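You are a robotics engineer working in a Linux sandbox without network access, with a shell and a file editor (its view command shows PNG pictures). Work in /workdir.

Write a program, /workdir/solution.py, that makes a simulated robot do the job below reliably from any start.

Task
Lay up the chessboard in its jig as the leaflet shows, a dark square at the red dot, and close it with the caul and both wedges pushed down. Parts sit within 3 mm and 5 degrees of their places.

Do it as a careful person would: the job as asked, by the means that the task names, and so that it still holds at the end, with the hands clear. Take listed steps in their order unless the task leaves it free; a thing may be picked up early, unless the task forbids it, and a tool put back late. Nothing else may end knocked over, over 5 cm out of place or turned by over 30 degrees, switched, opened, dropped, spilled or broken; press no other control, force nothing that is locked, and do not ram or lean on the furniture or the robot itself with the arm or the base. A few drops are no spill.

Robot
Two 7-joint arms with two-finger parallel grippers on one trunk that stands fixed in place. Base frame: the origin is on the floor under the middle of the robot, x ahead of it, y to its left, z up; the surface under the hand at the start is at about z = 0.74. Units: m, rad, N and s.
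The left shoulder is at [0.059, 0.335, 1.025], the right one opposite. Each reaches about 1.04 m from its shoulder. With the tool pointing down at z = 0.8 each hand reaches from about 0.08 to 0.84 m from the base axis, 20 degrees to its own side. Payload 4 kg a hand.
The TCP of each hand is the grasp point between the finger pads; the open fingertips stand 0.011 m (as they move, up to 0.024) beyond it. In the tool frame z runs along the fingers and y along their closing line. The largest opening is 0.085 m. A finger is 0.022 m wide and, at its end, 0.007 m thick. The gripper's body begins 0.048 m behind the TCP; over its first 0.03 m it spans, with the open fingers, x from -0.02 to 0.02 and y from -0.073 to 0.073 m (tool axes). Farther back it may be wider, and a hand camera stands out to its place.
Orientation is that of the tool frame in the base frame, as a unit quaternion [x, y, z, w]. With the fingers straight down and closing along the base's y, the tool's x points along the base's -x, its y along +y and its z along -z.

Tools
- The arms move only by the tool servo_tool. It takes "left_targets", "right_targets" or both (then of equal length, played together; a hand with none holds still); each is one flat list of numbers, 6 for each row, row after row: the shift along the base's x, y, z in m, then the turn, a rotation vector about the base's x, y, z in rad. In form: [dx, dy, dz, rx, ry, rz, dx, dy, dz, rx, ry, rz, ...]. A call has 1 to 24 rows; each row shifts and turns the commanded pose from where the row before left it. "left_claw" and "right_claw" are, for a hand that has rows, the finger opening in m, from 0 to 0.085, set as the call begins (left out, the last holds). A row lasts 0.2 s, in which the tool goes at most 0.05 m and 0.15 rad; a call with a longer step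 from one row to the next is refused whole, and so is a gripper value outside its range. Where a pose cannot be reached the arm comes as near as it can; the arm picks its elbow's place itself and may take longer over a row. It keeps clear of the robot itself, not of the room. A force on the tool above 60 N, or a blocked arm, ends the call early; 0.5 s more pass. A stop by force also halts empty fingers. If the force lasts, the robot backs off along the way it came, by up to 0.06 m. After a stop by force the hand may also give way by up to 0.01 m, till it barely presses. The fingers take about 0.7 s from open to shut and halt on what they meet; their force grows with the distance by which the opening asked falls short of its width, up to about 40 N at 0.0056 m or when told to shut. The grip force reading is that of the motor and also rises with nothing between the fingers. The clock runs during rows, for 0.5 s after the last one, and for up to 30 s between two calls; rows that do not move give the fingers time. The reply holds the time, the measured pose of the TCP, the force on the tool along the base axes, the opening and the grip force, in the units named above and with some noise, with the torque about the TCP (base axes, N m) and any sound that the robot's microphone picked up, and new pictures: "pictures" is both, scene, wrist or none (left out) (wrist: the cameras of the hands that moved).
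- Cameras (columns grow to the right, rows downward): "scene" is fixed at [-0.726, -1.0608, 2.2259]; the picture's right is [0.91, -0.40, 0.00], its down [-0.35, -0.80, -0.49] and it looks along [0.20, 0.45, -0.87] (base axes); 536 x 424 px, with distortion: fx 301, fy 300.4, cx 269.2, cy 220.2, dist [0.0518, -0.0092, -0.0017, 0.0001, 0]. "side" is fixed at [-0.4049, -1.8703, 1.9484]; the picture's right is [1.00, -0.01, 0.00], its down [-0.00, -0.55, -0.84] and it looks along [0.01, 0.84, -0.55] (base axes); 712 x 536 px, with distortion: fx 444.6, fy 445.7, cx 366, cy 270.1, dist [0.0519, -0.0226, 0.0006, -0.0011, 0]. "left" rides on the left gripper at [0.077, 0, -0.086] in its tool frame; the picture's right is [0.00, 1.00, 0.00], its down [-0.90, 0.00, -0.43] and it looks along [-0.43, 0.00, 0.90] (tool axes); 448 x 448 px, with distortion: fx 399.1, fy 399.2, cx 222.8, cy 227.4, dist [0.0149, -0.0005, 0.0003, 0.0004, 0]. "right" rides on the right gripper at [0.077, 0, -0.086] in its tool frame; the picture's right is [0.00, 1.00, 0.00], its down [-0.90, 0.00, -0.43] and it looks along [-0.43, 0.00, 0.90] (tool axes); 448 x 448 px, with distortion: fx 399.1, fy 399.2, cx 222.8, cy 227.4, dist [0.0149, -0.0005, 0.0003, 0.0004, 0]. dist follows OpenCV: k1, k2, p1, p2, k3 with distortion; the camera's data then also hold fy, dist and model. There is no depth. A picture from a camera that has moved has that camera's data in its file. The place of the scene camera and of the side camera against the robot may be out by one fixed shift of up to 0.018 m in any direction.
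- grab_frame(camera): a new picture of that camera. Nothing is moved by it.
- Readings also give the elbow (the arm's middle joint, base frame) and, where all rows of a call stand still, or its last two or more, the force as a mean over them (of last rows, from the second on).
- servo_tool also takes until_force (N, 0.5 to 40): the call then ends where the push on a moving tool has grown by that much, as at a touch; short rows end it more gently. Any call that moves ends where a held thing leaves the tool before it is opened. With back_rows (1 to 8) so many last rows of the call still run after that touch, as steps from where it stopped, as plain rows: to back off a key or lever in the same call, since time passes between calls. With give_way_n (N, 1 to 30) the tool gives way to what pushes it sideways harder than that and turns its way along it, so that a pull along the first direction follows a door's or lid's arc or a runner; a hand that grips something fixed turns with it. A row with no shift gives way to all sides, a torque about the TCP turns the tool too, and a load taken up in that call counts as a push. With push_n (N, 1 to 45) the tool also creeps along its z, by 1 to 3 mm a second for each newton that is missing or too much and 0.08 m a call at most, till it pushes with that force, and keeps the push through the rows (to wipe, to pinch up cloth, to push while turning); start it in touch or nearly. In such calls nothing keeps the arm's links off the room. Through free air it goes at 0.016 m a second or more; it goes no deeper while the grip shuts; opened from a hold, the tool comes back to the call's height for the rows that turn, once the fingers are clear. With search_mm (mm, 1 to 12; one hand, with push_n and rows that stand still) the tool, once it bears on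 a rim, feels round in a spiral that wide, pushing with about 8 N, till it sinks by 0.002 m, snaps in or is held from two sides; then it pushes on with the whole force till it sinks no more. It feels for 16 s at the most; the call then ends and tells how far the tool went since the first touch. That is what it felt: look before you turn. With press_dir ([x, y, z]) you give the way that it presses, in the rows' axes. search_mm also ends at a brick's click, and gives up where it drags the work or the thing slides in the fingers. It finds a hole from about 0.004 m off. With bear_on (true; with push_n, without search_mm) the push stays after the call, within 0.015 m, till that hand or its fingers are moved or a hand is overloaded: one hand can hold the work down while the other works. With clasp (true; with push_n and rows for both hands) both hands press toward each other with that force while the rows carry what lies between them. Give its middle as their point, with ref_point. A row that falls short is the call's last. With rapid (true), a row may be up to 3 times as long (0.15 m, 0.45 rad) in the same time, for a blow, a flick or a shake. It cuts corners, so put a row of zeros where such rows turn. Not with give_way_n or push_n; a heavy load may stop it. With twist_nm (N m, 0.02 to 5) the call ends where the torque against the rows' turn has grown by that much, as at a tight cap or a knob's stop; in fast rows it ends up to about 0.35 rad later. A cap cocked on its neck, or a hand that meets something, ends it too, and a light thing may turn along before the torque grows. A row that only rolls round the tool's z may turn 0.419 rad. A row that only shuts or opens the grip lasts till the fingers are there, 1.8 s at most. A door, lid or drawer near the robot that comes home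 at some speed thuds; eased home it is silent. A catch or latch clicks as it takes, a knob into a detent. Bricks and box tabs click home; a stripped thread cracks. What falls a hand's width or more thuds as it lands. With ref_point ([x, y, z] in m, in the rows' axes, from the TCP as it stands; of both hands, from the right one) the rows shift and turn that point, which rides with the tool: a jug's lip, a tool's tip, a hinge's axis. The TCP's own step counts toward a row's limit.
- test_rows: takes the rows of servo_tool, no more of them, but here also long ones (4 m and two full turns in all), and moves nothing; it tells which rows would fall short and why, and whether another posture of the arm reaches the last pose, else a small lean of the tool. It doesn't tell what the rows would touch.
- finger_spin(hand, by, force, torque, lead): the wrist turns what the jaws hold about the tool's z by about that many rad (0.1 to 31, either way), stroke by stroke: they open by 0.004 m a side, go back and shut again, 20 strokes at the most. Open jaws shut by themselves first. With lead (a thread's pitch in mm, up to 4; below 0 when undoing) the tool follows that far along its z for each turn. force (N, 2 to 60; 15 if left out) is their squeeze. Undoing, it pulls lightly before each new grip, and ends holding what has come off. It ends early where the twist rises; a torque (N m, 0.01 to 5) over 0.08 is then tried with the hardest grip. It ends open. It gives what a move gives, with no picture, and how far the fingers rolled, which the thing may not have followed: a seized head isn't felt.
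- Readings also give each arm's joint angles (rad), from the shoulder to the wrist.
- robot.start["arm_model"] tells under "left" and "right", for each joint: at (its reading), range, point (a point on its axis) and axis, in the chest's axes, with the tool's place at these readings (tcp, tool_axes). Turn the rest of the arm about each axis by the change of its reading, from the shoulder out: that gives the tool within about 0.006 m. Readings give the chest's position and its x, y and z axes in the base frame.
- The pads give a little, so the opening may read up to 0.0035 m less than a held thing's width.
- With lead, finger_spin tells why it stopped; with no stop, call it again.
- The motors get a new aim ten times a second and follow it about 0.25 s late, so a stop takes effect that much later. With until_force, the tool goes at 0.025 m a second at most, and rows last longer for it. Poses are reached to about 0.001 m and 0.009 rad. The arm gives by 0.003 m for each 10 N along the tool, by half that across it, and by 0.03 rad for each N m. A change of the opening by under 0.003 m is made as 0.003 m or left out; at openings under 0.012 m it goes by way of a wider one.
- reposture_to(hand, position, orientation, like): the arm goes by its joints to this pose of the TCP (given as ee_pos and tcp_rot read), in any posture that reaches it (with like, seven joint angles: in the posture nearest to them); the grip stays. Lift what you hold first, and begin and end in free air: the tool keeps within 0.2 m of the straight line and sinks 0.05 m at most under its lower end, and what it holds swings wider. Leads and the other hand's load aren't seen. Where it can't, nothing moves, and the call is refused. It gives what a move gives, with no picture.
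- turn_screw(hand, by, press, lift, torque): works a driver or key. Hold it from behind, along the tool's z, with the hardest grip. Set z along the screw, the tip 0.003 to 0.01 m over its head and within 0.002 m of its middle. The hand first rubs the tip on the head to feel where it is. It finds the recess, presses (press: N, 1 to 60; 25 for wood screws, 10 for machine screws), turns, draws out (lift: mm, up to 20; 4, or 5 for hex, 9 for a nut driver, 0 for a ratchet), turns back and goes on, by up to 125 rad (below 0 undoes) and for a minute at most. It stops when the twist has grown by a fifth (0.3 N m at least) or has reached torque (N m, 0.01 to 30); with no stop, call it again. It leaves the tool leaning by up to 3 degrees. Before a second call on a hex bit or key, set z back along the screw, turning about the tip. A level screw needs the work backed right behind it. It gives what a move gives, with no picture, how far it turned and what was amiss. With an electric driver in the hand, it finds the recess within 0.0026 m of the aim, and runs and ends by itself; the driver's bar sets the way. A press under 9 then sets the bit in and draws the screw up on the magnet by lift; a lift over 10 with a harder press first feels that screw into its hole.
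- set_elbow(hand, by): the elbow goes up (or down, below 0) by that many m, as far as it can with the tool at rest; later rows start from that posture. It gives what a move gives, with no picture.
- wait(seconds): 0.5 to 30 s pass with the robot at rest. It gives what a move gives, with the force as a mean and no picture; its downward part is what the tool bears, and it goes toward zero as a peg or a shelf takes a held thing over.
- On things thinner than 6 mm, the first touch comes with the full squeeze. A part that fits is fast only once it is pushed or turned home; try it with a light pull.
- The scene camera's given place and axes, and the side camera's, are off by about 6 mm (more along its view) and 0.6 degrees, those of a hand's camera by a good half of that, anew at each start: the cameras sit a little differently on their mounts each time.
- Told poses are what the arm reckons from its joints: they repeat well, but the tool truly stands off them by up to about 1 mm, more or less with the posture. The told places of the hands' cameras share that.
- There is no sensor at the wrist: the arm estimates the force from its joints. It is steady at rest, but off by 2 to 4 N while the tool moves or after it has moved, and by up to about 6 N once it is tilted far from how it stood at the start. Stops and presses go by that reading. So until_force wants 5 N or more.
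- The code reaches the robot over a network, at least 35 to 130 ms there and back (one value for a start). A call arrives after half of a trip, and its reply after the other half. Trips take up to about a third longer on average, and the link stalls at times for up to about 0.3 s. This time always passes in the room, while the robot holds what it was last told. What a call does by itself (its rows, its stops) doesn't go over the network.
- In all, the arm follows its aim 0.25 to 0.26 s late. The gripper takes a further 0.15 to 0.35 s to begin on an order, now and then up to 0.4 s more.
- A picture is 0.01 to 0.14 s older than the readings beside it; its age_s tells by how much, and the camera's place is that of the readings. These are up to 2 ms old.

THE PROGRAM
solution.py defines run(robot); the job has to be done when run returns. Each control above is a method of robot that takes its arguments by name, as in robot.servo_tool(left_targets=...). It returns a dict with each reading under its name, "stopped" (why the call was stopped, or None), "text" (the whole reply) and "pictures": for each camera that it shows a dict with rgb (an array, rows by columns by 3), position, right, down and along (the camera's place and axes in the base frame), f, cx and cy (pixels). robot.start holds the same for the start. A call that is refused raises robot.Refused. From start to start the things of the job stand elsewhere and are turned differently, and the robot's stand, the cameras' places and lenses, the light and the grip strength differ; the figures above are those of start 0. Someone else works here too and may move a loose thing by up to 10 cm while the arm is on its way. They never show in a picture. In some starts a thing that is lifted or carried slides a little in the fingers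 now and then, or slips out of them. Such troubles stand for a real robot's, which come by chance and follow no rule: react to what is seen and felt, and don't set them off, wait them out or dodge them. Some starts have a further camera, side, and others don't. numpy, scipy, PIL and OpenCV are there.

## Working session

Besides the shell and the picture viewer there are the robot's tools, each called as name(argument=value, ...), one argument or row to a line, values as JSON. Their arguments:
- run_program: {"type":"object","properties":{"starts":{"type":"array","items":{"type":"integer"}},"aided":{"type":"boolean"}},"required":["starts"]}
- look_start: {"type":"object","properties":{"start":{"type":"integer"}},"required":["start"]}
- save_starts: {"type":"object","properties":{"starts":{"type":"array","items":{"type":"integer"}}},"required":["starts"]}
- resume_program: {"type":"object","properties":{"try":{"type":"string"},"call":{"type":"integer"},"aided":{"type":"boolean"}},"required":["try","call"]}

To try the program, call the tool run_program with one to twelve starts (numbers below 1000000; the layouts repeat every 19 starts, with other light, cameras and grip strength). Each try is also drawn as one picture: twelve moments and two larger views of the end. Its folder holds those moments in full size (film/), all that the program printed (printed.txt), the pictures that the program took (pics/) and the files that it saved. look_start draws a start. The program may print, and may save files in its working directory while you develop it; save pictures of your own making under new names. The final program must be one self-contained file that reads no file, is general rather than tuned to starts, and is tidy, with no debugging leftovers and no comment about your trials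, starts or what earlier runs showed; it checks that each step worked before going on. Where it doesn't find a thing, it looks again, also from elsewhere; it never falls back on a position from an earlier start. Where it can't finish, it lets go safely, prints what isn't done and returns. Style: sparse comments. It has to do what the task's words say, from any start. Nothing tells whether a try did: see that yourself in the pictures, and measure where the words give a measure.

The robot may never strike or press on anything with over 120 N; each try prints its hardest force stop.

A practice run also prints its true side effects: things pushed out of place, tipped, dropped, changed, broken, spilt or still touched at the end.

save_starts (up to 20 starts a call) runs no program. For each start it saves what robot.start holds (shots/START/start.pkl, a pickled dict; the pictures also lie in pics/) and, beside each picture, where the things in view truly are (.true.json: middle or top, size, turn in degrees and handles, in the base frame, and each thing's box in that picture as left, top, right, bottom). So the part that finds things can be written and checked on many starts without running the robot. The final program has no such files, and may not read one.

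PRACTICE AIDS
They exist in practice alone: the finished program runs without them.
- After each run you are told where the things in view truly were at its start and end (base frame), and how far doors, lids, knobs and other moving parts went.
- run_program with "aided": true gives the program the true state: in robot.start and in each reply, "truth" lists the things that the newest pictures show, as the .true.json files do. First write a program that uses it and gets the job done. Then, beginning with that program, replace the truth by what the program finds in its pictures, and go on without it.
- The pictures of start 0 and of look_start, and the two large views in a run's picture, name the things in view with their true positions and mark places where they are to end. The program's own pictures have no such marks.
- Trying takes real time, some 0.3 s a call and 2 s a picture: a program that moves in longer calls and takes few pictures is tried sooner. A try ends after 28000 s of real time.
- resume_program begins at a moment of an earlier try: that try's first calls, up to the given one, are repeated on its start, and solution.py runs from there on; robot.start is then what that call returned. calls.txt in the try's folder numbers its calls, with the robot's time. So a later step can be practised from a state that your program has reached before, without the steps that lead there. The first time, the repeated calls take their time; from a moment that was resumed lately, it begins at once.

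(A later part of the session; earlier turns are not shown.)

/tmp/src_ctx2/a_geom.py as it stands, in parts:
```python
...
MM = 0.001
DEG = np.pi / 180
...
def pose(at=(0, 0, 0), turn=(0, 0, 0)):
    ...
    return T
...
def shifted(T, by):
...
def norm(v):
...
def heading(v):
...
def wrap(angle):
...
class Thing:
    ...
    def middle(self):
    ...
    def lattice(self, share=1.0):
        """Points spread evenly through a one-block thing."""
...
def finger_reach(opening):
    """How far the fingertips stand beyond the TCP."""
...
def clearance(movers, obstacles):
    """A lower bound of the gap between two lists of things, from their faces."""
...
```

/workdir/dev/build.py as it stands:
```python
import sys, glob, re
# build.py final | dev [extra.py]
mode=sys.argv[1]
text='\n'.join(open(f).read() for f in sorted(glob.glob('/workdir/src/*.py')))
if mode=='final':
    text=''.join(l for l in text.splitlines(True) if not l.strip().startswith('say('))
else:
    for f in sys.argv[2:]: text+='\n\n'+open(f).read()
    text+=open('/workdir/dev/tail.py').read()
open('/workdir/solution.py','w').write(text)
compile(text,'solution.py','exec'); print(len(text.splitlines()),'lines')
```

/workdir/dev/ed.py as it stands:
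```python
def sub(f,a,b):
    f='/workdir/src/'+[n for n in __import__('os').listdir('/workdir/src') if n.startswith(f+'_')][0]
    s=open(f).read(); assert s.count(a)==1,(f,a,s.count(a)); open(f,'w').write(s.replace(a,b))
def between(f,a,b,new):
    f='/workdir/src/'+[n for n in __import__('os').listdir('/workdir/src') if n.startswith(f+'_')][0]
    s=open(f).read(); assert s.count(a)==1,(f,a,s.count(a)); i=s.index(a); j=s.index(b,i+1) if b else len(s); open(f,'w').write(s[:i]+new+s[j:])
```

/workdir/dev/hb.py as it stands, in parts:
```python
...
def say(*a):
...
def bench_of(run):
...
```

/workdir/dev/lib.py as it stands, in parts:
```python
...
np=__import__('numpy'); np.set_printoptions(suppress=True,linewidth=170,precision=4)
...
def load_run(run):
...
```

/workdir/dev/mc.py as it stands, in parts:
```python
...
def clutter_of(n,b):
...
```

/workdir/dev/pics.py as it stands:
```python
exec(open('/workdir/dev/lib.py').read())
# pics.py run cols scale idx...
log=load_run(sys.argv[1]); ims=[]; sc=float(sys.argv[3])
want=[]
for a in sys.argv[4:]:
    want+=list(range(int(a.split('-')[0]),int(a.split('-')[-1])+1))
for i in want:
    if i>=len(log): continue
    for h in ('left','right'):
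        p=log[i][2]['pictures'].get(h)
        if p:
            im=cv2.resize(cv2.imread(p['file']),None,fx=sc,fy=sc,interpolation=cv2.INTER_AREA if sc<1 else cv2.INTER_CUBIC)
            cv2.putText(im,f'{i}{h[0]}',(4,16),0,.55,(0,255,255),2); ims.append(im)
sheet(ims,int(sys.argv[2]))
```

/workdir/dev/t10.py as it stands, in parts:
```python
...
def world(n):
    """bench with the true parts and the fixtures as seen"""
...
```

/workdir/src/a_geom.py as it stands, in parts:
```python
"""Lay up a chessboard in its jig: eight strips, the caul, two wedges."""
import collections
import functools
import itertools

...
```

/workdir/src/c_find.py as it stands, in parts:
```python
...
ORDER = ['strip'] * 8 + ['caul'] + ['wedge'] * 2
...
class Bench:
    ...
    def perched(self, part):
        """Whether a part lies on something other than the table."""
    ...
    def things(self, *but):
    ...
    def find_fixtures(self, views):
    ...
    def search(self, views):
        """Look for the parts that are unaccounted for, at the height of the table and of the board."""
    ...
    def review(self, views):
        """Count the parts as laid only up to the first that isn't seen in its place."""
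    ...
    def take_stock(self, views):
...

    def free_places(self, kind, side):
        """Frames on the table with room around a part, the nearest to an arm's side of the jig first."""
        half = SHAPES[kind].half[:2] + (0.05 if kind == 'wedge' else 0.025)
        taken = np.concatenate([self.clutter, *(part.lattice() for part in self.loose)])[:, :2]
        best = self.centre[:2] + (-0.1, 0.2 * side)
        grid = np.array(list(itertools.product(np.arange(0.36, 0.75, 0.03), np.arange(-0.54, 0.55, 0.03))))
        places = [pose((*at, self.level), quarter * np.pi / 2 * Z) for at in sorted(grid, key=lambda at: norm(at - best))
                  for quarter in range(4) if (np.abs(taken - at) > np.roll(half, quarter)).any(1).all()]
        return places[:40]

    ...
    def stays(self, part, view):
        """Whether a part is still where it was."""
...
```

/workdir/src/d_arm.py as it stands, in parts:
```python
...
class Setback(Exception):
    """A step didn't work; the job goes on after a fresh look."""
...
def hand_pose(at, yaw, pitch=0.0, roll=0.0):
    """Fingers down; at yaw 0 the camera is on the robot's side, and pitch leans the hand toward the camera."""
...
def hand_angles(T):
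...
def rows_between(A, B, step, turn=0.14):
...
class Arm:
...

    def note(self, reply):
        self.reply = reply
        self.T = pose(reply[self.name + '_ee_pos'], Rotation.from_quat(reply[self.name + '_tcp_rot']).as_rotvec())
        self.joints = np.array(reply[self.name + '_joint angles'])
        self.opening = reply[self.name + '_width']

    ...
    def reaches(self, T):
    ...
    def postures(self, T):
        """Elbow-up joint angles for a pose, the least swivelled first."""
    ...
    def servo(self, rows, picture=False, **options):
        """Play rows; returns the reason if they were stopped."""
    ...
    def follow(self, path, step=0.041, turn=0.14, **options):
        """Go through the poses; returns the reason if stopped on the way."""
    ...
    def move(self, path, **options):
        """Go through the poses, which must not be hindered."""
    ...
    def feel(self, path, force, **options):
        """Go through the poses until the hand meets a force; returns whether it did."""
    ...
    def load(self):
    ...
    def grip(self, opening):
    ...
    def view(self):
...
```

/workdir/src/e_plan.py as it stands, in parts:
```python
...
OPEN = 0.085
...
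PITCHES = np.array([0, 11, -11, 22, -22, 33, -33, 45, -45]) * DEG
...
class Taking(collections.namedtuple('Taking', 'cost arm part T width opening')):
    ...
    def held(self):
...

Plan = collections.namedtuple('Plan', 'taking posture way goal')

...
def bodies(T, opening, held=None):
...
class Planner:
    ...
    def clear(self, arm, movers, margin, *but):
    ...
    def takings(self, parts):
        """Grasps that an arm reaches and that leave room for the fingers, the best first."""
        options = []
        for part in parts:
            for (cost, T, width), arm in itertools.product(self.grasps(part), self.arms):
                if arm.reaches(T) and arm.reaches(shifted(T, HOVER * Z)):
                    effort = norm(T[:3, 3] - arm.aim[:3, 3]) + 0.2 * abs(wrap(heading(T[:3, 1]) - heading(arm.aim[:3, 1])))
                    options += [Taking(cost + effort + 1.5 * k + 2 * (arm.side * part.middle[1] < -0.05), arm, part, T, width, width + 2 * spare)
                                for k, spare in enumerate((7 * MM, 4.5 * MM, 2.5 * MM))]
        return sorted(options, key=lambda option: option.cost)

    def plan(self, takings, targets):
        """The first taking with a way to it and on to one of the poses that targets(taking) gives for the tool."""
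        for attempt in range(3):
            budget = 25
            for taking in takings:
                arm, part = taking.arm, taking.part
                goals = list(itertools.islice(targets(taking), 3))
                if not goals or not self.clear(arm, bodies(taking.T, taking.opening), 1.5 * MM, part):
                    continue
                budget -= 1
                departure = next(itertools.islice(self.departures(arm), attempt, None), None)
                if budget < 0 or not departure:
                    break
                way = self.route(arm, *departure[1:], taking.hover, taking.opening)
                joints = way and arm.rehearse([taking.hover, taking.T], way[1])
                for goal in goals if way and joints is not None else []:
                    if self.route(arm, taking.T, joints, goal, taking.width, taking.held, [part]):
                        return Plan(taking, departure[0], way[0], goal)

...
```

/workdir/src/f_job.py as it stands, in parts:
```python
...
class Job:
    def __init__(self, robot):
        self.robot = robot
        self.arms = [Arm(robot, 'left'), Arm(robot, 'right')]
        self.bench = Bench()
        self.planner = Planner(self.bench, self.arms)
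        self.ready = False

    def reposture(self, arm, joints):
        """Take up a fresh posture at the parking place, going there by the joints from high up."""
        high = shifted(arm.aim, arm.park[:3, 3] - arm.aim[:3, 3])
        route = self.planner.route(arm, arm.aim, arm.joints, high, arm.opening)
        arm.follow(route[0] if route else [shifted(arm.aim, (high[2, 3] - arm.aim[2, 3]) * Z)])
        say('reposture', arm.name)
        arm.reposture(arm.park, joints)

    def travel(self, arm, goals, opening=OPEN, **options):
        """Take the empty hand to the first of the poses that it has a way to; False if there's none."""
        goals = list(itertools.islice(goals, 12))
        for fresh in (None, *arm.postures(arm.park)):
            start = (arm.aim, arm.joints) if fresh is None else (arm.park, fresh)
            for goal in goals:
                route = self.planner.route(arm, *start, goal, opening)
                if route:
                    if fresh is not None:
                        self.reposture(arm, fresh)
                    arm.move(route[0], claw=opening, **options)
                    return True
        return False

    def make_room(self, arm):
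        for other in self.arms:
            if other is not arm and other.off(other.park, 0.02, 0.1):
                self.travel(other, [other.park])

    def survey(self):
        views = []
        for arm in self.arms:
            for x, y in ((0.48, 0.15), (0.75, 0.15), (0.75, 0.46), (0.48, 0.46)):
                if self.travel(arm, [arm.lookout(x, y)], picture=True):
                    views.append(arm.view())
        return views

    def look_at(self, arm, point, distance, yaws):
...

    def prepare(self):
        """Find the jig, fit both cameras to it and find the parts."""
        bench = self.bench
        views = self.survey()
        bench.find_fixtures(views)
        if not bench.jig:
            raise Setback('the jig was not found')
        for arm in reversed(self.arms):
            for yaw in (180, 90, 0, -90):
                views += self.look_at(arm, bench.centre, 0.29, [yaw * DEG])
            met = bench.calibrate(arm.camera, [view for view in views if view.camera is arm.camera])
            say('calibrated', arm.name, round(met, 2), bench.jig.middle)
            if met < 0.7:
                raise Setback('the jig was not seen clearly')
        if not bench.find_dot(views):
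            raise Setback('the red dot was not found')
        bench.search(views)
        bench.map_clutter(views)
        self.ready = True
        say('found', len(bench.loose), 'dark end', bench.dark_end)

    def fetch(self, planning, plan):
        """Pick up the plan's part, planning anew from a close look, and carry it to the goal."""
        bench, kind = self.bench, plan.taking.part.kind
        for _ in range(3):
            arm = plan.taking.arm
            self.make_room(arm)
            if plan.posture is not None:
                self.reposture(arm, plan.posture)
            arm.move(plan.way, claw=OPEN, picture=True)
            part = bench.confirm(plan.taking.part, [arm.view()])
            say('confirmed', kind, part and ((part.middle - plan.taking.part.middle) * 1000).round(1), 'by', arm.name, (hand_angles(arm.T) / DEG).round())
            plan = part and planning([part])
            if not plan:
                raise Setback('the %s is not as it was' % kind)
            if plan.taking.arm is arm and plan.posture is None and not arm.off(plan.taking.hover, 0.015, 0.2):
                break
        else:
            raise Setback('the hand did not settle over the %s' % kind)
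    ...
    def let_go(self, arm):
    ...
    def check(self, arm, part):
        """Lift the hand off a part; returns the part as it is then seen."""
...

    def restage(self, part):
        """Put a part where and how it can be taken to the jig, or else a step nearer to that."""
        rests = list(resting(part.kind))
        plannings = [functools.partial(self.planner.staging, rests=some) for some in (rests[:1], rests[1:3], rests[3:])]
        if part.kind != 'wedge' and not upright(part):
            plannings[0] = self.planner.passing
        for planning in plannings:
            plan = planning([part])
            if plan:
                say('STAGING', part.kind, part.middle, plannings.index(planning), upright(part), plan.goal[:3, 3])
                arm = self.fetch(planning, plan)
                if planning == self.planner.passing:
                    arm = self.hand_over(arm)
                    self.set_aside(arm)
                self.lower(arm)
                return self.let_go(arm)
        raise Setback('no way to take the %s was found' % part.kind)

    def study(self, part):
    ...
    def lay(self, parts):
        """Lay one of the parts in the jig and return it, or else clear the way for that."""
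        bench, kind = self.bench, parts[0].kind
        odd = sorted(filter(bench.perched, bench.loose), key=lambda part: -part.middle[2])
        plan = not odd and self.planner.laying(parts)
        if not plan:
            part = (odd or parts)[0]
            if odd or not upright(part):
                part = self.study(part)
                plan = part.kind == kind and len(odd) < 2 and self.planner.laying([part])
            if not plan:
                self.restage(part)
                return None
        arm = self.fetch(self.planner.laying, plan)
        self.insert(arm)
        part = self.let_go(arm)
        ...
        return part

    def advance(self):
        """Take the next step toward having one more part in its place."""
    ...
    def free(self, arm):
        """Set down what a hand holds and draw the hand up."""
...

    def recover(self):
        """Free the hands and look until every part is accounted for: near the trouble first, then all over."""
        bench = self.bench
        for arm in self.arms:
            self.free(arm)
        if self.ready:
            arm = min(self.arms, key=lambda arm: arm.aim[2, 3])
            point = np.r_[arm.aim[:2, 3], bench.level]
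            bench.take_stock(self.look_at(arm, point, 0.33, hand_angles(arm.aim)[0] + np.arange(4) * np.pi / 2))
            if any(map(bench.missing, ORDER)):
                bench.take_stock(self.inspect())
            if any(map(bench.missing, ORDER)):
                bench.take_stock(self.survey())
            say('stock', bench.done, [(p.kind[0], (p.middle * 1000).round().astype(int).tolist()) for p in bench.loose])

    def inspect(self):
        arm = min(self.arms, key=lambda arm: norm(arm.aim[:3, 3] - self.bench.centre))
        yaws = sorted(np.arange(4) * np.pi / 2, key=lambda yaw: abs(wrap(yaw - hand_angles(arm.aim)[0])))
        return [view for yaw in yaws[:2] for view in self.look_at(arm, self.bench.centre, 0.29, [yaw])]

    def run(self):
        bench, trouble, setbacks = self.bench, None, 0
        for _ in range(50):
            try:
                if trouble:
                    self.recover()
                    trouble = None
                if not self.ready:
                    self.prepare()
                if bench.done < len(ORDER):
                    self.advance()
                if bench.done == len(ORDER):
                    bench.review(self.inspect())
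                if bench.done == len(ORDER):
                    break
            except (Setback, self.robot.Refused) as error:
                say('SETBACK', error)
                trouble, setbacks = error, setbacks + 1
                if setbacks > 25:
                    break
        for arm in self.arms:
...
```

```bash
cd /workdir; grep -c "fell short" runs/01[3-6]*/said.txt; python dev/tr.py 016_start7 8 14; python - <<'EOF'
exec(open('/workdir/dev/lib.py').read())
log=load_run('016_start7')
for i in range(8,14):
    n,kw,r=log[i]; print(i,n,len(kw.get('right_targets',[]))//6,np.array(r['right_joint angles']),r['text'][:200] if i>=12 else '')
    if 'right_targets' in kw: print('   sum',np.array(kw['right_targets']).reshape(-1,6).sum(0))
print(log[0][2]['arm_model']['right']['range'])
EOF
```

```text
runs/014_start0/said.txt:0
runs/015_start1/said.txt:0
runs/015_start2/said.txt:1
runs/015_start3/said.txt:2
runs/015_start4/said.txt:0
runs/015_start5/said.txt:0
runs/015_start6/said.txt:1
runs/016_start10/said.txt:0
runs/016_start7/said.txt:1
runs/016_start8/said.txt:0
runs/016_start9/said.txt:0
8 25.5 r [ 0.4811 -0.4591  1.0902] [180.  -22.1   0. ] F [-0.4 -0.1  1.5] w 0.0851  
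9 33.2 r [ 0.48   -0.4602  1.0904] [-179.9  -22.1    0.4] F [-0.4 -1.9  1.5] w 0.0851  
10 36.6 r [ 0.7448 -0.1564  1.0901] [179.9 -22.   -0. ] F [-0.3 -2.   1.6] w 0.0851 P  ('leaflet', (0.905, -0.097, 0.873), -84.0, 0)
11 37.5 r [ 0.7455 -0.1549  1.0903] [180.  -22.1   0. ] F [-0.5 -2.   2.1] w 0.0851  
12 38.2 r [ 0.7455 -0.1548  1.0899] [-180.   -22.1    0.1] F [-0.4 -2.1  2.1] w 0.0851  
13 39.0 r [ 0.7463 -0.1539  1.09  ] [-180.   -22.1    0.1] F [-1.8 -1.8  2.2] w 0.0851  
14 40.0 r [ 0.7463 -0.1538  1.0901] [-180.   -22.1    0.1] F [-1.8 -1.9  2.2] w 0.0851  
8 servo_tool 11 [ 2.145 -0.049  2.588  1.751 -0.164  1.005  0.513] 
   sum [ 0.   -0.31  0.    0.    0.    0.  ]
9 reposture_to 0 [ 1.726 -0.058  2.133  1.759 -0.117  0.997  0.461] 
10 servo_tool 14 [ 3.06  -0.949  1.796  0.733  1.223  1.581 -0.637] 
   sum [0.27 0.31 0.   0.   0.   0.  ]
11 servo_tool 2 [ 3.06  -1.002  1.635  0.728  1.377  1.644 -0.654] 
   sum [ 0.0052  0.0064 -0.0001 -0.0004  0.0002  0.002 ]
12 servo_tool 2 [ 3.06  -1.002  1.637  0.728  1.377  1.644 -0.656] time_s: 38.2
left_ee_pos: [0.4807, 0.4599, 1.0904]
left_tcp_rot: [0.982, -0.002, 0.19, 0.0]
left_contact_force: [1.0, 0.0, -2.4]
left_ft_torque: [0.06, 0.09, -0.2]
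left_width: 0.0851
left_finger_force
   sum [ 0.0045  0.0049 -0.0003  0.      0.0026 -0.    ]
13 servo_tool 2 [ 3.067 -1.004  1.641  0.717  1.379  1.646 -0.651] time_s: 39.0
left_ee_pos: [0.4807, 0.4599, 1.0904]
left_tcp_rot: [0.982, -0.002, 0.19, 0.0]
left_contact_force: [0.9, 0.2, -2.6]
left_ft_torque: [0.03, 0.07, -0.21]
left_width: 0.0851
left_finger_forc
   sum [0.0045 0.0048 0.0001 0.002  0.0026 0.0004]
[[-3.05433, 3.05433], [-2.19911, 2.19911], [-3.05433, 3.05433], [0.03491, 2.53073], [-3.05433, 3.05433], [-2.04204, 2.04204], [-3.05433, 3.05433]]
```

```bash
cd /workdir; python - <<'EOF'
exec(open('/workdir/dev/lib.py').read())
import re
log=load_run('016_start7')
print(np.round(log[9][1]['like'],2))
for i in range(0,10):
    n,kw,r=log[i]; print(i,n,np.round(r['left_joint angles'],2),np.round(r['right_joint angles'],2))
for run in sorted(glob.glob('runs/01[56]*')):
    log=pickle.load(open(run+'/log.pkl','rb'))
    said=open(run+'/said.txt').read()
    print(run,len(re.findall('reposture',said)),len(log))
    for m in re.finditer(r'\[(\d+)\] SETBACK the (\w+) hand fell short',said):
        i=int(m.group(1)); h=m.group(2); print('   ',i,h,np.round(log[i][2][h+'_joint angles'],2),log[i][2][h+'_ee_pos'],log[i][0])
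    for i,(n,kw,r) in enumerate(log):
        if n=='reposture_to':
            d=np.abs(np.array(kw['like'])-r[kw['hand']+'_joint angles']).max()
            if d>.3: print('   rep',i,kw['hand'],np.round(kw['like'],1),np.round(r[kw['hand']+'_joint angles'],1))
EOF
```

```text
[-0.59  0.06 -0.2   1.73 -0.16  1.    0.46]
0 start [ 0.32  0.39 -0.38  1.28  0.14  1.5   2.46] [ 2.11 -0.69  1.36  1.65  0.68  1.64  2.39]
1 servo_tool [ 0.46  0.11  0.03  1.65  0.02  1.04 -0.08] [ 2.11 -0.69  1.36  1.65  0.68  1.64  2.39]
2 servo_tool [ 0.56  0.11  0.04  1.67  0.21  1.03 -0.6 ] [ 2.11 -0.69  1.36  1.65  0.68  1.64  2.39]
3 servo_tool [ 0.33  0.76  0.11  0.65  0.02  1.36 -0.27] [ 2.11 -0.69  1.36  1.65  0.68  1.64  2.39]
4 servo_tool [-0.22  0.72  0.03  0.73 -0.11  1.32  0.25] [ 2.11 -0.69  1.36  1.65  0.68  1.64  2.39]
5 servo_tool [-0.39  0.06  0.02  1.73 -0.18  1.01  0.48] [ 2.11 -0.69  1.36  1.65  0.68  1.64  2.39]
6 servo_tool [-0.39  0.06  0.02  1.73 -0.18  1.01  0.48] [ 2.48 -0.12  2.05  1.73  0.14  1.02 -0.09]
7 servo_tool [-0.39  0.06  0.02  1.73 -0.18  1.01  0.48] [ 2.78 -0.15  2.17  1.7   0.38  1.06 -0.72]
8 servo_tool [-0.39  0.06  0.02  1.73 -0.18  1.01  0.48] [ 2.14 -0.05  2.59  1.75 -0.16  1.    0.51]
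9 reposture_to [-0.39  0.06  0.02  1.73 -0.18  1.01  0.48] [ 1.73 -0.06  2.13  1.76 -0.12  1.    0.46]
runs/015_start1 0 379
runs/015_start2 0 383
    16 right [-1.35  0.14 -1.06  1.72 -0.    0.99  0.33] [0.4766, -0.4581, 1.089] servo_tool
runs/015_start3 0 355
    14 right [ 0.07  1.05 -1.27  1.14  0.97  1.54  2.03] [0.5557, -0.0304, 0.9276] servo_tool
    39 left [ 0.53  0.67 -0.23  1.6   0.19  0.89 -2.39] [0.4483, 0.0182, 0.8501] servo_tool
runs/015_start4 0 892
runs/015_start5 0 349
runs/015_start6 0 404
    92 right [ 0.05  0.8   0.08  1.5  -0.07  0.85 -1.74] [0.5965, -0.3251, 0.7996] servo_tool
runs/016_start10 0 635
runs/016_start7 2 675
    13 right [ 3.07 -1.    1.64  0.72  1.38  1.65 -0.65] [0.7463, -0.1539, 1.09] servo_tool
   rep 9 right [-0.6  0.1 -0.2  1.7 -0.2  1.   0.5] [ 1.7 -0.1  2.1  1.8 -0.1  1.   0.5]
runs/016_start8 0 436
runs/016_start9 0 618
```

```bash
cd /workdir; python - <<'EOF'
exec(open('/workdir/dev/lib.py').read())
log=load_run('016_start7')
for i in range(14,26):
    n,kw,r=log[i]; print(i,n,r['time_s'],np.round(r['right_joint angles'],2),r['right_ee_pos'],np.round(kw.get('like',0),2))
print(log[9][2]['text'][-700:])
for d in sorted(glob.glob('shots/*'),key=lambda s:int(s[6:])):
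    s=pickle.load(open(d+'/start.pkl','rb')); print(d[6:],np.round(s['left_joint angles'][:3],1),np.round(s['right_joint angles'][:3],1),end=' | ')
for run in sorted(glob.glob('runs/00[789]*')):
    s=pickle.load(open(run+'/log.pkl','rb'))[0][2]
    if max(abs(s[h+'_joint angles'][0]) for h in ('left','right'))>1: print(run,s['left_joint angles'][:3],s['right_joint angles'][:3])
EOF
python dev/tr.py 015_start3 12 15;python dev/tr.py 015_start3 37 40; python dev/tr.py 015_start6 90 93
```

```text
14 wait 40.0 [ 3.07 -1.    1.64  0.72  1.38  1.65 -0.65] [0.7463, -0.1538, 1.0901] 0
15 servo_tool 41.0 [ 3.07 -1.    1.64  0.72  1.38  1.65 -0.65] [0.7463, -0.1538, 1.0901] 0
16 wait 42.0 [ 3.07 -1.    1.64  0.72  1.38  1.65 -0.65] [0.7463, -0.1539, 1.0901] 0
17 servo_tool 43.0 [ 3.07 -1.    1.64  0.72  1.38  1.65 -0.65] [0.7463, -0.1539, 1.0901] 0
18 servo_tool 45.8 [ 3.06 -1.    1.64  0.72  1.38  1.65 -0.65] [0.7462, -0.1541, 1.0901] 0
19 servo_tool 48.5 [ 3.06 -1.    1.64  0.72  1.38  1.65 -0.65] [0.7463, -0.154, 1.0901] 0
20 servo_tool 51.4 [ 3.06 -1.    1.64  0.72  1.38  1.65 -0.65] [0.7463, -0.1541, 1.0901] 0
21 servo_tool 54.0 [ 3.06 -1.    1.64  0.72  1.38  1.65 -0.65] [0.7463, -0.1541, 1.0901] 0
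22 servo_tool 55.1 [ 3.06 -1.    1.64  0.72  1.38  1.65 -0.65] [0.7463, -0.1541, 1.0901] 0
23 reposture_to 65.1 [-0.54  0.06 -0.14  1.73 -0.15  1.    0.46] [0.4803, -0.4599, 1.0902] [-0.59  0.06 -0.2   1.73 -0.16  1.    0.46]
24 servo_tool 67.8 [ 0.    0.15 -0.61  1.65  0.34  1.07 -0.72] [0.4802, -0.1492, 1.0898] 0
25 servo_tool 70.5 [ 0.16  0.81 -0.5   0.64  0.52  1.4  -0.45] [0.7501, -0.1499, 1.0897] 0
07, 0.4599, 1.0904]
left_tcp_rot: [0.982, -0.002, 0.19, 0.0]
left_contact_force: [0.8, 0.0, -2.7]
left_ft_torque: [0.06, 0.06, -0.14]
left_width: 0.0851
left_finger_force: 0.0
left_joint angles: [-0.391, 0.059, 0.019, 1.728, -0.18, 1.009, 0.482]
left_elbow: [0.081, 0.3439, 1.4449]
right_ee_pos: [0.48, -0.4602, 1.0904]
right_tcp_rot: [0.981, 0.0, 0.192, 0.003]
right_contact_force: [-0.4, -1.9, 1.5]
right_ft_torque: [0.21, -0.09, -0.13]
right_width: 0.0851
right_finger_force: 0.0
right_joint angles: [1.726, -0.058, 2.133, 1.759, -0.117, 0.997, 0.461]
right_elbow: [0.0781, -0.3459, 1.4452]
chest position: [-0.0001, -0.0001, 1.0245]
chest axes: [[1.0, 0.0, 0.0], [0.0, 1.0, 0.0], [0.0, 0.0, 1.0]]
0 [-0.1  0.5 -0.7] [-0.2  0.5 -0.8] | 1 [ 0.1  0.3 -0.5] [-0.6  0.6 -1.4] | 2 [-0.1  0.5 -0.7] [-0.5  0.5 -1.1] | 3 [-0.2  0.5 -0.6] [-0.5  0.6 -1.2] | 4 [ 0.1  0.4 -0.7] [-0.6  0.6 -1.3] | 5 [-0.5  0.6 -1.2] [-0.3  0.5 -1. ] | 6 [ 0.   0.5 -0.5] [-0.4  0.5 -0.9] | 7 [ 0.3  0.4 -0.4] [ 2.1 -0.7  1.4] | 8 [ 0.   0.5 -0.6] [-0.4  0.5 -1. ] | 9 [ 0.1  0.3 -0.6] [-0.8  0.6 -1.4] | 10 [ 0.1  0.4 -0.5] [-0.6  0.6 -1.3] | 11 [-0.1  0.6 -0.7] [-0.7  0.7 -1.2] | 12 [ 0.6  0.3 -0.2] [0.5 0.4 1. ] | 13 [-0.4  0.6 -1. ] [-0.2  0.5 -0.8] | 14 [-0.6  0.6 -1.2] [-0.1  0.6 -0.8] | 15 [-0.3  0.4 -0.8] [-0.7  0.5 -1.3] | 16 [-0.2  0.3 -0.9] [-0.6  0.7 -1.1] | 17 [-0.1  0.4 -0.7] [-0.3  0.3 -0.9] | 18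 [ 0.1  0.2 -0.4] [-0.1  0.6 -0.8] | 19 [-0.   0.2 -0.5] [-0.3  0.5 -0.9] | 20 [-0.1  0.6 -0.8] [-0.7  0.6 -1.4] | 21 [ 0.1  0.4 -0.5] [-0.5  0.5 -1. ] | 25 [-0.1  0.3 -0.4] [-0.7  0.4  0. ] | 31 [0.8 0.4 0.1] [0.4 0.6 1.2] | 100 [-0.5  0.3 -1.1] [-0.2  0.3 -0.8] | 1234 [-0.   0.3 -0.6] [-0.3  0.5 -0.9] | 55555 [-0.5  0.4 -0.9] [-0.1  0.5 -0.8] | 999001 [-0.   0.6 -0.7] [-0.4  0.5 -1. ] | runs/008_start37 [2.365, -0.796, 1.318] [-0.162, 0.539, -0.812]
12 43.8 r [ 0.6054 -0.0794  0.9275] [90.3 -0.2  0. ] F [ 0.4 -1.1 -0.4] w 0.0852 P 
13 49.3 r [ 0.5755 -0.0491  0.9274] [-106.1   -0.3    0.2] F [-1.  -1.2  1.5] w 0.0852  
14 53.5 r [ 0.5557 -0.0304  0.9276] [ 0.2 -0.1  0.2] F [ 0.4 -1.3  1.2] w 0.0852 P 
15 54.6 r [ 0.5558 -0.0303  0.9277] [ 0.2 -0.1  0.2] F [ 0.4 -1.3  1.2] w 0.0852  
37 134.7 l [ 0.5879 -0.002   0.9285] [163.6  -0.1  -0. ] F [-0.1 -3.1  0.2] w 0.0852  
38 138.7 l [0.6084 0.0175 0.9285] [-90.2   0.1   0.1] F [-0.4 -1.6  0.2] w 0.0852 P 
39 161.9 l [0.4483 0.0182 0.8501] [-90.6   0.1   0.1] F [ 0.8 -3.1  0.1] w 0.0852 P 
40 163.0 r [ 0.4793 -0.4586  1.0883] [-179.6  -22.    -0.1] F [ 0.2 -0.8  1.1] w 0.0852  
90 233.2 r [ 0.5983 -0.3251  0.8493] [77.4 -0.2 -0. ] F [-0.3  0.4 -0.7] w 0.0852 P 
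91 235.4 r [ 0.5966 -0.3252  0.8493] [77.4 -0.2 -0. ] F [ 0.5  1.1 -1. ] w 0.038  
92 238.2 r [ 0.5965 -0.3251  0.7996] [77.4 -0.2 -0. ] F [ 0.1 -0.6  0.6] w 0.038 P 
93 239.2 r [ 0.5966 -0.3251  0.7999] [77.4 -0.2 -0. ] F [ 0.1 -0.5  0.6] w 0.038  
```

```bash
cd /workdir
cat > /tmp/e.py <<'EOF'
exec(open('/workdir/dev/ed.py').read())
sub('e',"Plan = collections.namedtuple('Plan', 'taking posture way goal')","Plan = collections.namedtuple('Plan', 'taking posture goal')")
sub('e',"return Plan(taking, departure[0], way[0], goal)","return Plan(taking, departure[0], goal)")
sub('e',"""                if not goals or not self.clear(arm, bodies(taking.T, taking.opening), 1.5 * MM, part):
                    continue
""","""                if not goals or not self.roomy(taking, part):
                    continue
""")
sub('e',"""    def plan(self, takings, targets):""","""    def roomy(self, taking, *but):
        return self.clear(taking.arm, bodies(taking.T, taking.opening), 1.5 * MM, *but)

    def plan(self, takings, targets):""")
sub('e','''"""Grasps that an arm reaches and that leave room for the fingers, the best first."""''','''"""Grasps that an arm reaches, with wide and narrow openings, the best first."""''')
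open('/workdir/src/e_plan.py','a').write('''
    def slides(self, part):
        """Level shifts of a part, past everything else, after which it can be gripped; the best first."""
        bench, options = self.bench, []
        for distance, angle in itertools.product((0.03, 0.07, 0.12), heading(part.T[:3, 0]) + np.arange(8) * np.pi / 4):
            shift = distance * np.array([np.cos(angle), np.sin(angle), 0])
            way = [part.at(shifted(part.T, share * shift + 2 * MM * Z)) for share in np.linspace(0, 1, 9)]
            before, after = (min(clearance([some], bench.things(part)) for some in ends) for ends in (way[:1], way))
            if after > min(before, 0) - MM and (bench.perched(part) or bench.cluttered(way[-1]) <= bench.cluttered(part)):
                costs = (taking.cost for taking in self.takings(way[-1:])[:300] if self.roomy(taking, part))
                options += [(cost + 10 * distance, shift) for cost in itertools.islice(costs, 1)]
        return [shift for _, shift in sorted(options, key=lambda option: option[0])]

    def touches(self, arm, part, shift):
        """Poses with the edge of the shut fingertips on top of a part, from which the hand can make a shift."""
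        yaws = hand_angles(arm.aim)[0] + np.array([0, 1, -1, 2, -2, 3, -3, 4]) * np.pi / 4
        top = part.middle + np.abs(part.T[2, :3]) @ (part.shape.half * (np.abs(part.T[2, :3]) > 0.7)) * Z
        for pitch, share, yaw in itertools.product(PITCHES, (0, 0.4, -0.4), yaws):
            at = top + share * part.shape.half[0] * part.T[:3, 0]
            T = hand_pose(at, yaw, pitch) @ pose(-finger_reach(0) * Z - np.sign(pitch) * 11 * MM * X)
            ends = [T, shifted(T, 0.04 * Z), shifted(T, shift)]
            if all(arm.reaches(end) and self.clear(arm, bodies(end, 0.0), 2 * MM, part) for end in ends):
                yield T
''')
sub('c',"""    def free_places(self, kind, side):""","""    def cluttered(self, part):
        return (norm(self.clutter[:, None, :2] - part.lattice()[:, :2]).min(1) < 0.01).sum()

    def free_places(self, kind, side):""")
between('f',"    def reposture(self, arm, joints):","    def make_room",'''    def reposture(self, arm, joints):
        """Take up a fresh posture at the parking place, going there by the joints from high up."""
        high = shifted(arm.aim, arm.park[:3, 3] + 0.1 * X - arm.aim[:3, 3])
        route = self.planner.route(arm, arm.aim, arm.joints, high, arm.opening)
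        arm.follow(route[0] if route else [shifted(arm.aim, (high[2, 3] - arm.aim[2, 3]) * Z)])
        arm.reposture(arm.park, joints)
        say('reposture', arm.name, joints.round(1), arm.joints.round(1))

    def travel(self, arm, goals, opening=OPEN, **options):
        """Take the empty hand to the first of the poses that it has a way to; False if there's none."""
        def way(start, joints):
            return next(filter(None, (self.planner.route(arm, start, joints, goal, opening) for goal in goals)), None)

        goals = list(itertools.islice(goals, 12))
        route = way(arm.aim, arm.joints)
        for fresh in arm.postures(arm.park):
            if not route and way(arm.park, fresh):
                self.reposture(arm, fresh)
                route = way(arm.aim, arm.joints)
        if route:
            arm.move(route[0], claw=opening, **options)
        return bool(route)

''')
sub('f',"""            arm.move(plan.way, claw=OPEN, picture=True)
""","""            if not self.travel(arm, [plan.taking.hover], picture=True):
                raise Setback('no way to the %s was found' % kind)
""")
sub('f',"""    def restage(self, part):""",'''    def drag(self, part):
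        """Press on a part that can't be gripped where it lies, and slide it to where it can."""
        arms = sorted(self.arms, key=lambda arm: norm(arm.shoulder - part.middle))
        for shift, arm in itertools.product(self.planner.slides(part)[:4], arms):
            self.make_room(arm)
            if self.travel(arm, (shifted(T, 0.04 * Z) for T in self.planner.touches(arm, part, shift)), 0.0, picture=True):
                say('DRAG', part.kind, part.middle, shift, arm.name, hand_angles(arm.aim) / DEG)
                if not self.bench.stays(part, arm.view()) or not arm.feel([shifted(arm.aim, -0.046 * Z)], 6):
                    raise Setback('the %s has moved' % part.kind)
                arm.move([shifted(arm.aim, shift)], step=5 * MM)
                part.T = shifted(part.T, shift)
                return self.check(arm, part)
        raise Setback('no way to take the %s was found' % part.kind)

    def restage(self, part):''')
sub('f',"""                return self.let_go(arm)
        raise Setback('no way to take the %s was found' % part.kind)
""","""                return self.let_go(arm)
        return self.drag(part)
""")
sub('f',"""        views = self.survey()
        bench.find_fixtures(views)""","""        for arm in self.arms:
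            if abs(arm.joints[0]) > np.pi / 2:
                self.reposture(arm, next(arm.postures(arm.park)))
        views = self.survey()
        bench.find_fixtures(views)""")
EOF
python /tmp/e.py
cat > dev/x_drag.py <<'EOF'
def run(robot):
    job = Job(robot); job.prepare()
    parts = sorted([p for p in job.bench.loose if p.kind == 'strip'], key=lambda p: -norm(p.middle[:2]))
    for part in (parts[0], parts[-1]):
        if part not in job.bench.loose: continue
        a = part.middle.copy(); seen = job.drag(part); print(a, part.middle, seen.middle, heading(part.T[:3,0])/DEG, heading(seen.T[:3,0])/DEG)
EOF
python dev/build.py dev dev/x_drag.py
cat > dev/t13.py <<'EOF'
exec(open('/workdir/dev/mc.py').read().split("\nif __name__=='__main__':\n  for")[0])
b,arms,P=world(9); clutter_of(9,b)
part=max(b.loose,key=lambda p:p.middle[0]); t0=time.time(); S=P.slides(part); print(np.round(S[:5],3),time.time()-t0)
print([(hand_angles(T)/DEG).round() for T in itertools.islice(P.touches(arms[1],part,S[0]),5)],time.time()-t0)
EOF
python dev/t13.py
```

```text
1579 lines
[[-0.112 -0.043  0.   ]
 [-0.11   0.049  0.   ]
 [-0.065 -0.025  0.   ]
 [-0.064  0.028  0.   ]
 [-0.049 -0.11   0.   ]] 2.544724464416504
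[array([-0., 22.,  0.]), array([180., -22.,   0.]), array([-45.,  33.,   0.]), array([-0., 33.,  0.]), array([-45.,  33.,   0.])] 2.5660858154296875
```

run_program(
  starts=[9],
  aided=true,
)

```text
start 9: the program ran to its end; ended at 132 s after 29 calls; force stops 0; side effects: none; picture: runs/017_start9/film.png
truly, at the start (base frame, m): checkered strip middle [0.632, 0.095, 0.749], turned -86.0 degrees; checkered strip middle [0.631, 0.152, 0.749], turned 96.0 degrees; checkered strip middle [0.608, 0.221, 0.749], turned 80.0 degrees; checkered strip middle [0.647, 0.314, 0.749], turned -88.0 degrees; checkered strip middle [0.7, -0.281, 0.749], turned 91.0 degrees; checkered strip middle [0.617, -0.332, 0.749], turned 94.0 degrees; checkered strip middle [0.45, -0.436, 0.749], turned 63.0 degrees; checkered strip middle [0.874, -0.46, 0.749], turned 21.0 degrees; red caul middle [0.72, 0.39, 0.755], turned 82.0 degrees; cherry wedge middle [0.545, -0.598, 0.761], turned 1.0 degrees; cherry wedge middle [0.663, -0.541, 0.761], turned 79.0 degrees
truly, at the end (base frame, m): checkered strip middle [0.632, 0.095, 0.749], turned -86.0 degrees; checkered strip middle [0.631, 0.152, 0.749], turned 96.0 degrees; checkered strip middle [0.608, 0.221, 0.749], turned 80.0 degrees; checkered strip middle [0.647, 0.314, 0.749], turned -88.0 degrees; checkered strip middle [0.7, -0.281, 0.749], turned 91.0 degrees; checkered strip middle [0.617, -0.332, 0.749], turned 94.0 degrees; checkered strip middle [0.45, -0.436, 0.749], turned 63.0 degrees; checkered strip middle [0.871, -0.461, 0.749], turned 22.0 degrees; red caul middle [0.72, 0.39, 0.755], turned 82.0 degrees; cherry wedge middle [0.545, -0.598, 0.761], turned 1.0 degrees; cherry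 wedge middle [0.663, -0.541, 0.761], turned 79.0 degrees; pointed oak bar middle [0.595, 0.499, 0.749], turned 1.0 degrees; pointed oak bar middle [0.595, 0.546, 0.749], turned 5.0 degrees; pointed oak bar middle [0.595, 0.593, 0.749], turned -2.0 degrees; pointed oak bar middle [0.595, 0.64, 0.749], turned 5.0 degrees; pointed oak bar middle [0.71, 0.499, 0.749], turned 3.0 degrees
[24] DRAG strip [ 0.8744 -0.4583  0.749 ] [-0.1124 -0.0421  0.    ] right [-0. 22.  0.]
Traceback (most recent call last):
  File "solution.py", line 1575, in run
    _run(SPY)
    ~~~~^^^^^
  File "solution.py", line 1530, in run
    a = part.middle.copy(); seen = job.drag(part); print(a, part.middle, seen.middle, heading(part.T[:3,0])/DEG, heading(seen.T[:3,0])/DEG)
                                   ~~~~~~~~^^^^^^
  File "solution.py", line 1389, in drag
    return self.check(arm, part)
           ~~~~~~~~~~^^^^^^^^^^^
  File "solution.py", line 1327, in check
    raise Setback('the %s is not where it was left' % part.kind)
<run_path>.Setback: the strip is not where it was left

cpu 34 s, calls 30
```

```bash
cd /workdir; python dev/tr.py 017_start9 23 30; python dev/pics.py 017_start9 2 1 23-30
```

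```text
23 118.8 r [ 0.8167 -0.425   0.8537] [-20.5  16.9  -0.3] F [ 0.7  0.5 -0.9] w 0.0  
24 120.4 r [ 0.8609 -0.4217  0.8234] [ 0.  22.  -0.1] F [-0.5  1.  -1.9] w 0.0 P 
25 123.2 r [ 0.8615 -0.4218  0.7833] [ 0.  22.  -0.1] F [ 0.6 -0.1  0.4] w 0.0  stopped in row 3 (right hand): the force on the tool changed by as muc ('strip', (0.875, -0.46, 0.749), 21.0, 0)
26 128.6 r [ 0.7489 -0.4645  0.7827] [ 0.  22.1 -0.1] F [ 1.4  2.5 -2.1] w 0.0   ('strip', (0.871, -0.461, 0.749), 22.0, 0)
27 129.4 r [ 0.749  -0.4647  0.7829] [ 0.  22.1  0. ] F [ 1.6  2.9 -2.2] w 0.0  
28 131.0 r [ 0.749  -0.4649  0.8133] [ 0.  22.1 -0.1] F [-2.7  0.3 -1.6] w 0.0  
29 132.2 r [ 0.7489 -0.4644  0.8581] [-0.1 22.3 -0.1] F [-1.8  0.5 -2.6] w 0.0789 P 
```

View /workdir/view/a.png

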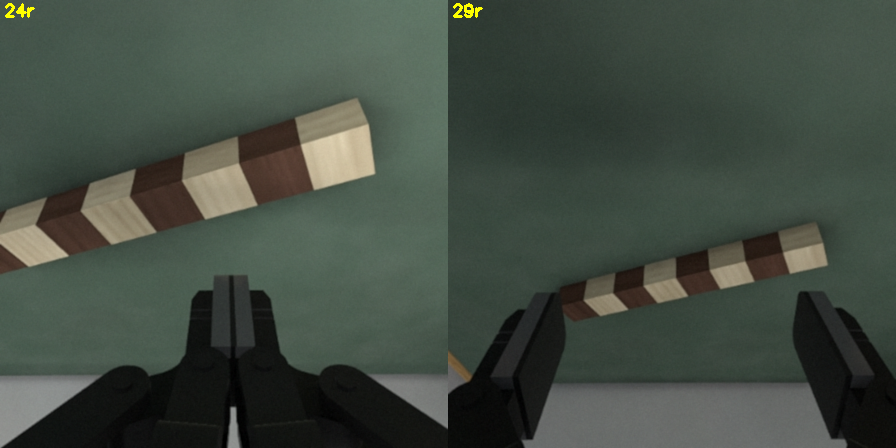

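```bash
cd /workdir; cat > /tmp/e.py <<'EOF'
exec(open('/workdir/dev/ed.py').read())
sub('f',"""                arm.move([shifted(arm.aim, shift)], step=5 * MM)
""","""                pressing = shifted(arm.aim, -2.5 * MM * Z)
                arm.follow([pressing, shifted(pressing, shift)], step=5 * MM)
""")
EOF
python /tmp/e.py; python dev/build.py dev dev/x_drag.py
```

```text
1580 lines
```

run_program(
  starts=[9],
  aided=true,
)

```text
start 9: the program ran to its end; ended at 150 s after 34 calls; force stops 0; side effects: none; picture: runs/018_start9/film.png
truly, at the start (base frame, m): checkered strip middle [0.632, 0.095, 0.749], turned -86.0 degrees; checkered strip middle [0.631, 0.152, 0.749], turned 96.0 degrees; checkered strip middle [0.608, 0.221, 0.749], turned 80.0 degrees; checkered strip middle [0.647, 0.314, 0.749], turned -88.0 degrees; checkered strip middle [0.7, -0.281, 0.749], turned 91.0 degrees; checkered strip middle [0.617, -0.332, 0.749], turned 94.0 degrees; checkered strip middle [0.45, -0.436, 0.749], turned 63.0 degrees; checkered strip middle [0.874, -0.46, 0.749], turned 21.0 degrees; red caul middle [0.72, 0.39, 0.755], turned 82.0 degrees; cherry wedge middle [0.545, -0.598, 0.761], turned 1.0 degrees; cherry wedge middle [0.663, -0.541, 0.761], turned 79.0 degrees
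truly, at the end (base frame, m): checkered strip middle [0.632, 0.095, 0.749], turned -86.0 degrees; checkered strip middle [0.631, 0.152, 0.749], turned 96.0 degrees; checkered strip middle [0.608, 0.221, 0.749], turned 80.0 degrees; checkered strip middle [0.647, 0.314, 0.749], turned -88.0 degrees; checkered strip middle [0.7, -0.281, 0.749], turned 91.0 degrees; checkered strip middle [0.617, -0.332, 0.749], turned 94.0 degrees; checkered strip middle [0.475, -0.449, 0.749], turned 63.0 degrees; checkered strip middle [0.772, -0.497, 0.749], turned 20.0 degrees; red caul middle [0.72, 0.39, 0.755], turned 82.0 degrees; cherry wedge middle [0.545, -0.598, 0.761], turned 1.0 degrees; cherry wedge middle [0.663, -0.541, 0.761], turned 79.0 degrees; pointed oak bar middle [0.595, 0.499, 0.749], turned 1.0 degrees; pointed oak bar middle [0.595, 0.546, 0.749], turned 5.0 degrees; pointed oak bar middle [0.595, 0.593, 0.749], turned -2.0 degrees; pointed oak bar middle [0.595, 0.64, 0.749], turned 5.0 degrees; pointed oak bar middle [0.71, 0.499, 0.749], turned 3.0 degrees
[24] DRAG strip [ 0.8745 -0.4583  0.749 ] [-0.1123 -0.0422  0.    ] right [-0. 22.  0.]
[ 0.8745 -0.4583  0.749 ] [ 0.7621 -0.5005  0.749 ] [ 0.7718 -0.496   0.749 ] 110.58250380251933 109.73569440886003
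[30] DRAG strip [ 0.4509 -0.4349  0.749 ] [ 0.0268 -0.0134  0.    ] right [0.1454 0.     0
[ 0.4509 -0.4349  0.749 ] [ 0.4777 -0.4483  0.749 ] [ 0.4758 -0.4477  0.749 ] 153.37864410443424 153.09074815995686
cpu 38 s, calls 35
```

```bash
cd /workdir; cat > /tmp/e.py <<'EOF'
exec(open('/workdir/dev/ed.py').read())
sub('a',"import collections\n","import collections\nimport contextlib\n")
sub('f',"""        self.ready = False

""","""        self.ready = False
        self.failures = 0

""")
sub('f',"""    def prepare(self):""",'''    def look_around(self):
        """Views of the table from other places than the survey's, and farther out."""
        points = ((0.6, 0.2), (0.3, 0.12), (0.33, 0.45), (0.6, 0.68), (0.85, 0.5))
        return [view for arm in self.arms for x, y in points
                for view in self.look_at(arm, np.array([x, y * arm.side, self.bench.level]), 0.4, arm.quarters())]

    def glance(self):
        """A view of the place where a hand was last at work."""
        arm = max(self.arms, key=lambda arm: norm(arm.aim[:3, 3] - arm.park[:3, 3]))
        return self.look_at(arm, np.r_[arm.aim[:2, 3], self.bench.level], 0.33, arm.quarters())

    def inspect(self):
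        """Two views of the jig."""
        arm = min(self.arms, key=lambda arm: norm(arm.aim[:3, 3] - self.bench.centre))
        return [view for yaw in arm.quarters()[:2] for view in self.look_at(arm, self.bench.centre, 0.29, [yaw])]

    def prepare(self):''')
sub('d',"""    def note(self, reply):""",'''    def quarters(self):
        """The four yaws square to the base, the nearest to the hand's own first."""
        return sorted(np.arange(4) * np.pi / 2, key=lambda yaw: abs(wrap(yaw - hand_angles(self.aim)[0])))

    def note(self, reply):''')
sub('f',"""            if abs(arm.joints[0]) > np.pi / 2:
                self.reposture(arm, next(arm.postures(arm.park)))
        views = self.survey()
        bench.find_fixtures(views)
""","""            if abs(arm.joints[0]) > np.pi / 2:
                self.reposture(arm, next(arm.postures(arm.park)))
        views = self.survey()
        bench.find_fixtures(views)
        if self.failures:
            views += self.look_around()
            bench.find_fixtures(views)
""")
sub('f',"""            part = (odd or parts)[0]
""","""            part = (odd or parts)[self.failures // 4 % len(odd or parts)]
""")
between('f',"    def recover(self):","def run(robot)",'''    def recover(self):
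        """Free the hands and look until every part is accounted for; after repeated failures, begin afresh."""
        bench = self.bench
        for arm in sorted(self.arms, key=lambda arm: bool(arm.held)):
            self.free(arm)
        if not self.ready:
            return
        looks = [self.glance, self.inspect, self.survey, self.look_around]
        if self.failures % 3 == 0:
            for arm in self.arms:
                self.reposture(arm, next(arm.postures(arm.park)))
            views = self.survey() + self.inspect()
            bench.loose = []
            bench.search(views)
            looks = looks[3:] * any(map(bench.missing, ORDER))
        for look in looks:
            bench.take_stock(look())
            if not any(map(bench.missing, ORDER)):
                break
        say('stock', bench.done, [(p.kind[0], (p.middle * 1000).round().astype(int).tolist()) for p in bench.loose])

    def work(self):
        """Go on from whatever state the bench is in until the board is laid up and closed."""
        bench = self.bench
        if self.failures:
            self.recover()
        if not self.ready:
            self.prepare()
        for _ in range(40):
            if bench.done == len(ORDER):
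                bench.review(self.inspect())
            if bench.done == len(ORDER):
                return
            self.advance()
            if bench.done > self.record:
                self.record, self.failures = bench.done, 0
        raise Setback('the parts do not stay in their places')

    def run(self):
        troubles, trouble = (Setback, self.robot.Refused), None
        while self.failures < 11:
            try:
                self.work()
                break
            except troubles as error:
                say('SETBACK', error)
                trouble = error
                self.failures += 1
        for arm in self.arms:
            with contextlib.suppress(*troubles):
                self.free(arm)
                self.travel(arm, [arm.park])
        if self.bench.done < len(ORDER):
            print('Not done: %s; still to lay: %s.' % (trouble, ', '.join(ORDER[self.bench.done:])))


''')
sub('f',"""        self.failures = 0

    def reposture""","""        self.record = self.failures = 0

    def reposture""")
EOF
python /tmp/e.py
cat > dev/x_drop.py <<'EOF'
# dev only: let parts fall on purpose to exercise the recovery
_follow = Arm.follow
DROP = {'left': {'strip': 2, 'caul': 1, 'wedge': 2}, 'p': {'strip': 0.2, 'caul': 0.75, 'wedge': 0.45}}
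def follow(self, path, step=0.041, turn=0.14, **options):
    rng = DROP.setdefault('rng', np.random.default_rng(int(abs(self.robot.start['left_ee_pos'][0]) * 1e4) + SEED))
    kind = self.held and self.held.kind
    if kind and DROP['left'][kind] and rng.random() < DROP['p'][kind] * (1 if len(path) > 3 else 0.08):
        DROP['left'][kind] -= 1
        rows = [row for A, B in zip([self.aim, *path], path) for row in rows_between(A, B, step, turn)]
        k = max(int(len(rows) * rng.uniform(0.1, 1.0) ** 0.6) - 2, 1)
        self.servo(rows[:k], until_force=10) if len(path) <= 3 else self.servo(rows[:k])
        self.servo(rows[k:][:3 * (len(path) > 3)] + [np.zeros(6)] * 2, claw=self.opening + 0.01)
        self.servo([np.zeros(6)] * 2)
        self.servo(rows_between(self.T, shifted(self.T, 0.03 * Z), 0.02))
        self.grip(0)
        self.aim = self.T
        return 'DROPPED ' + kind
    return _follow(self, path, step, turn, **options)
Arm.follow = follow
SEED = 0
EOF
python dev/build.py dev dev/x_drop.py
```

```text
1628 lines
```

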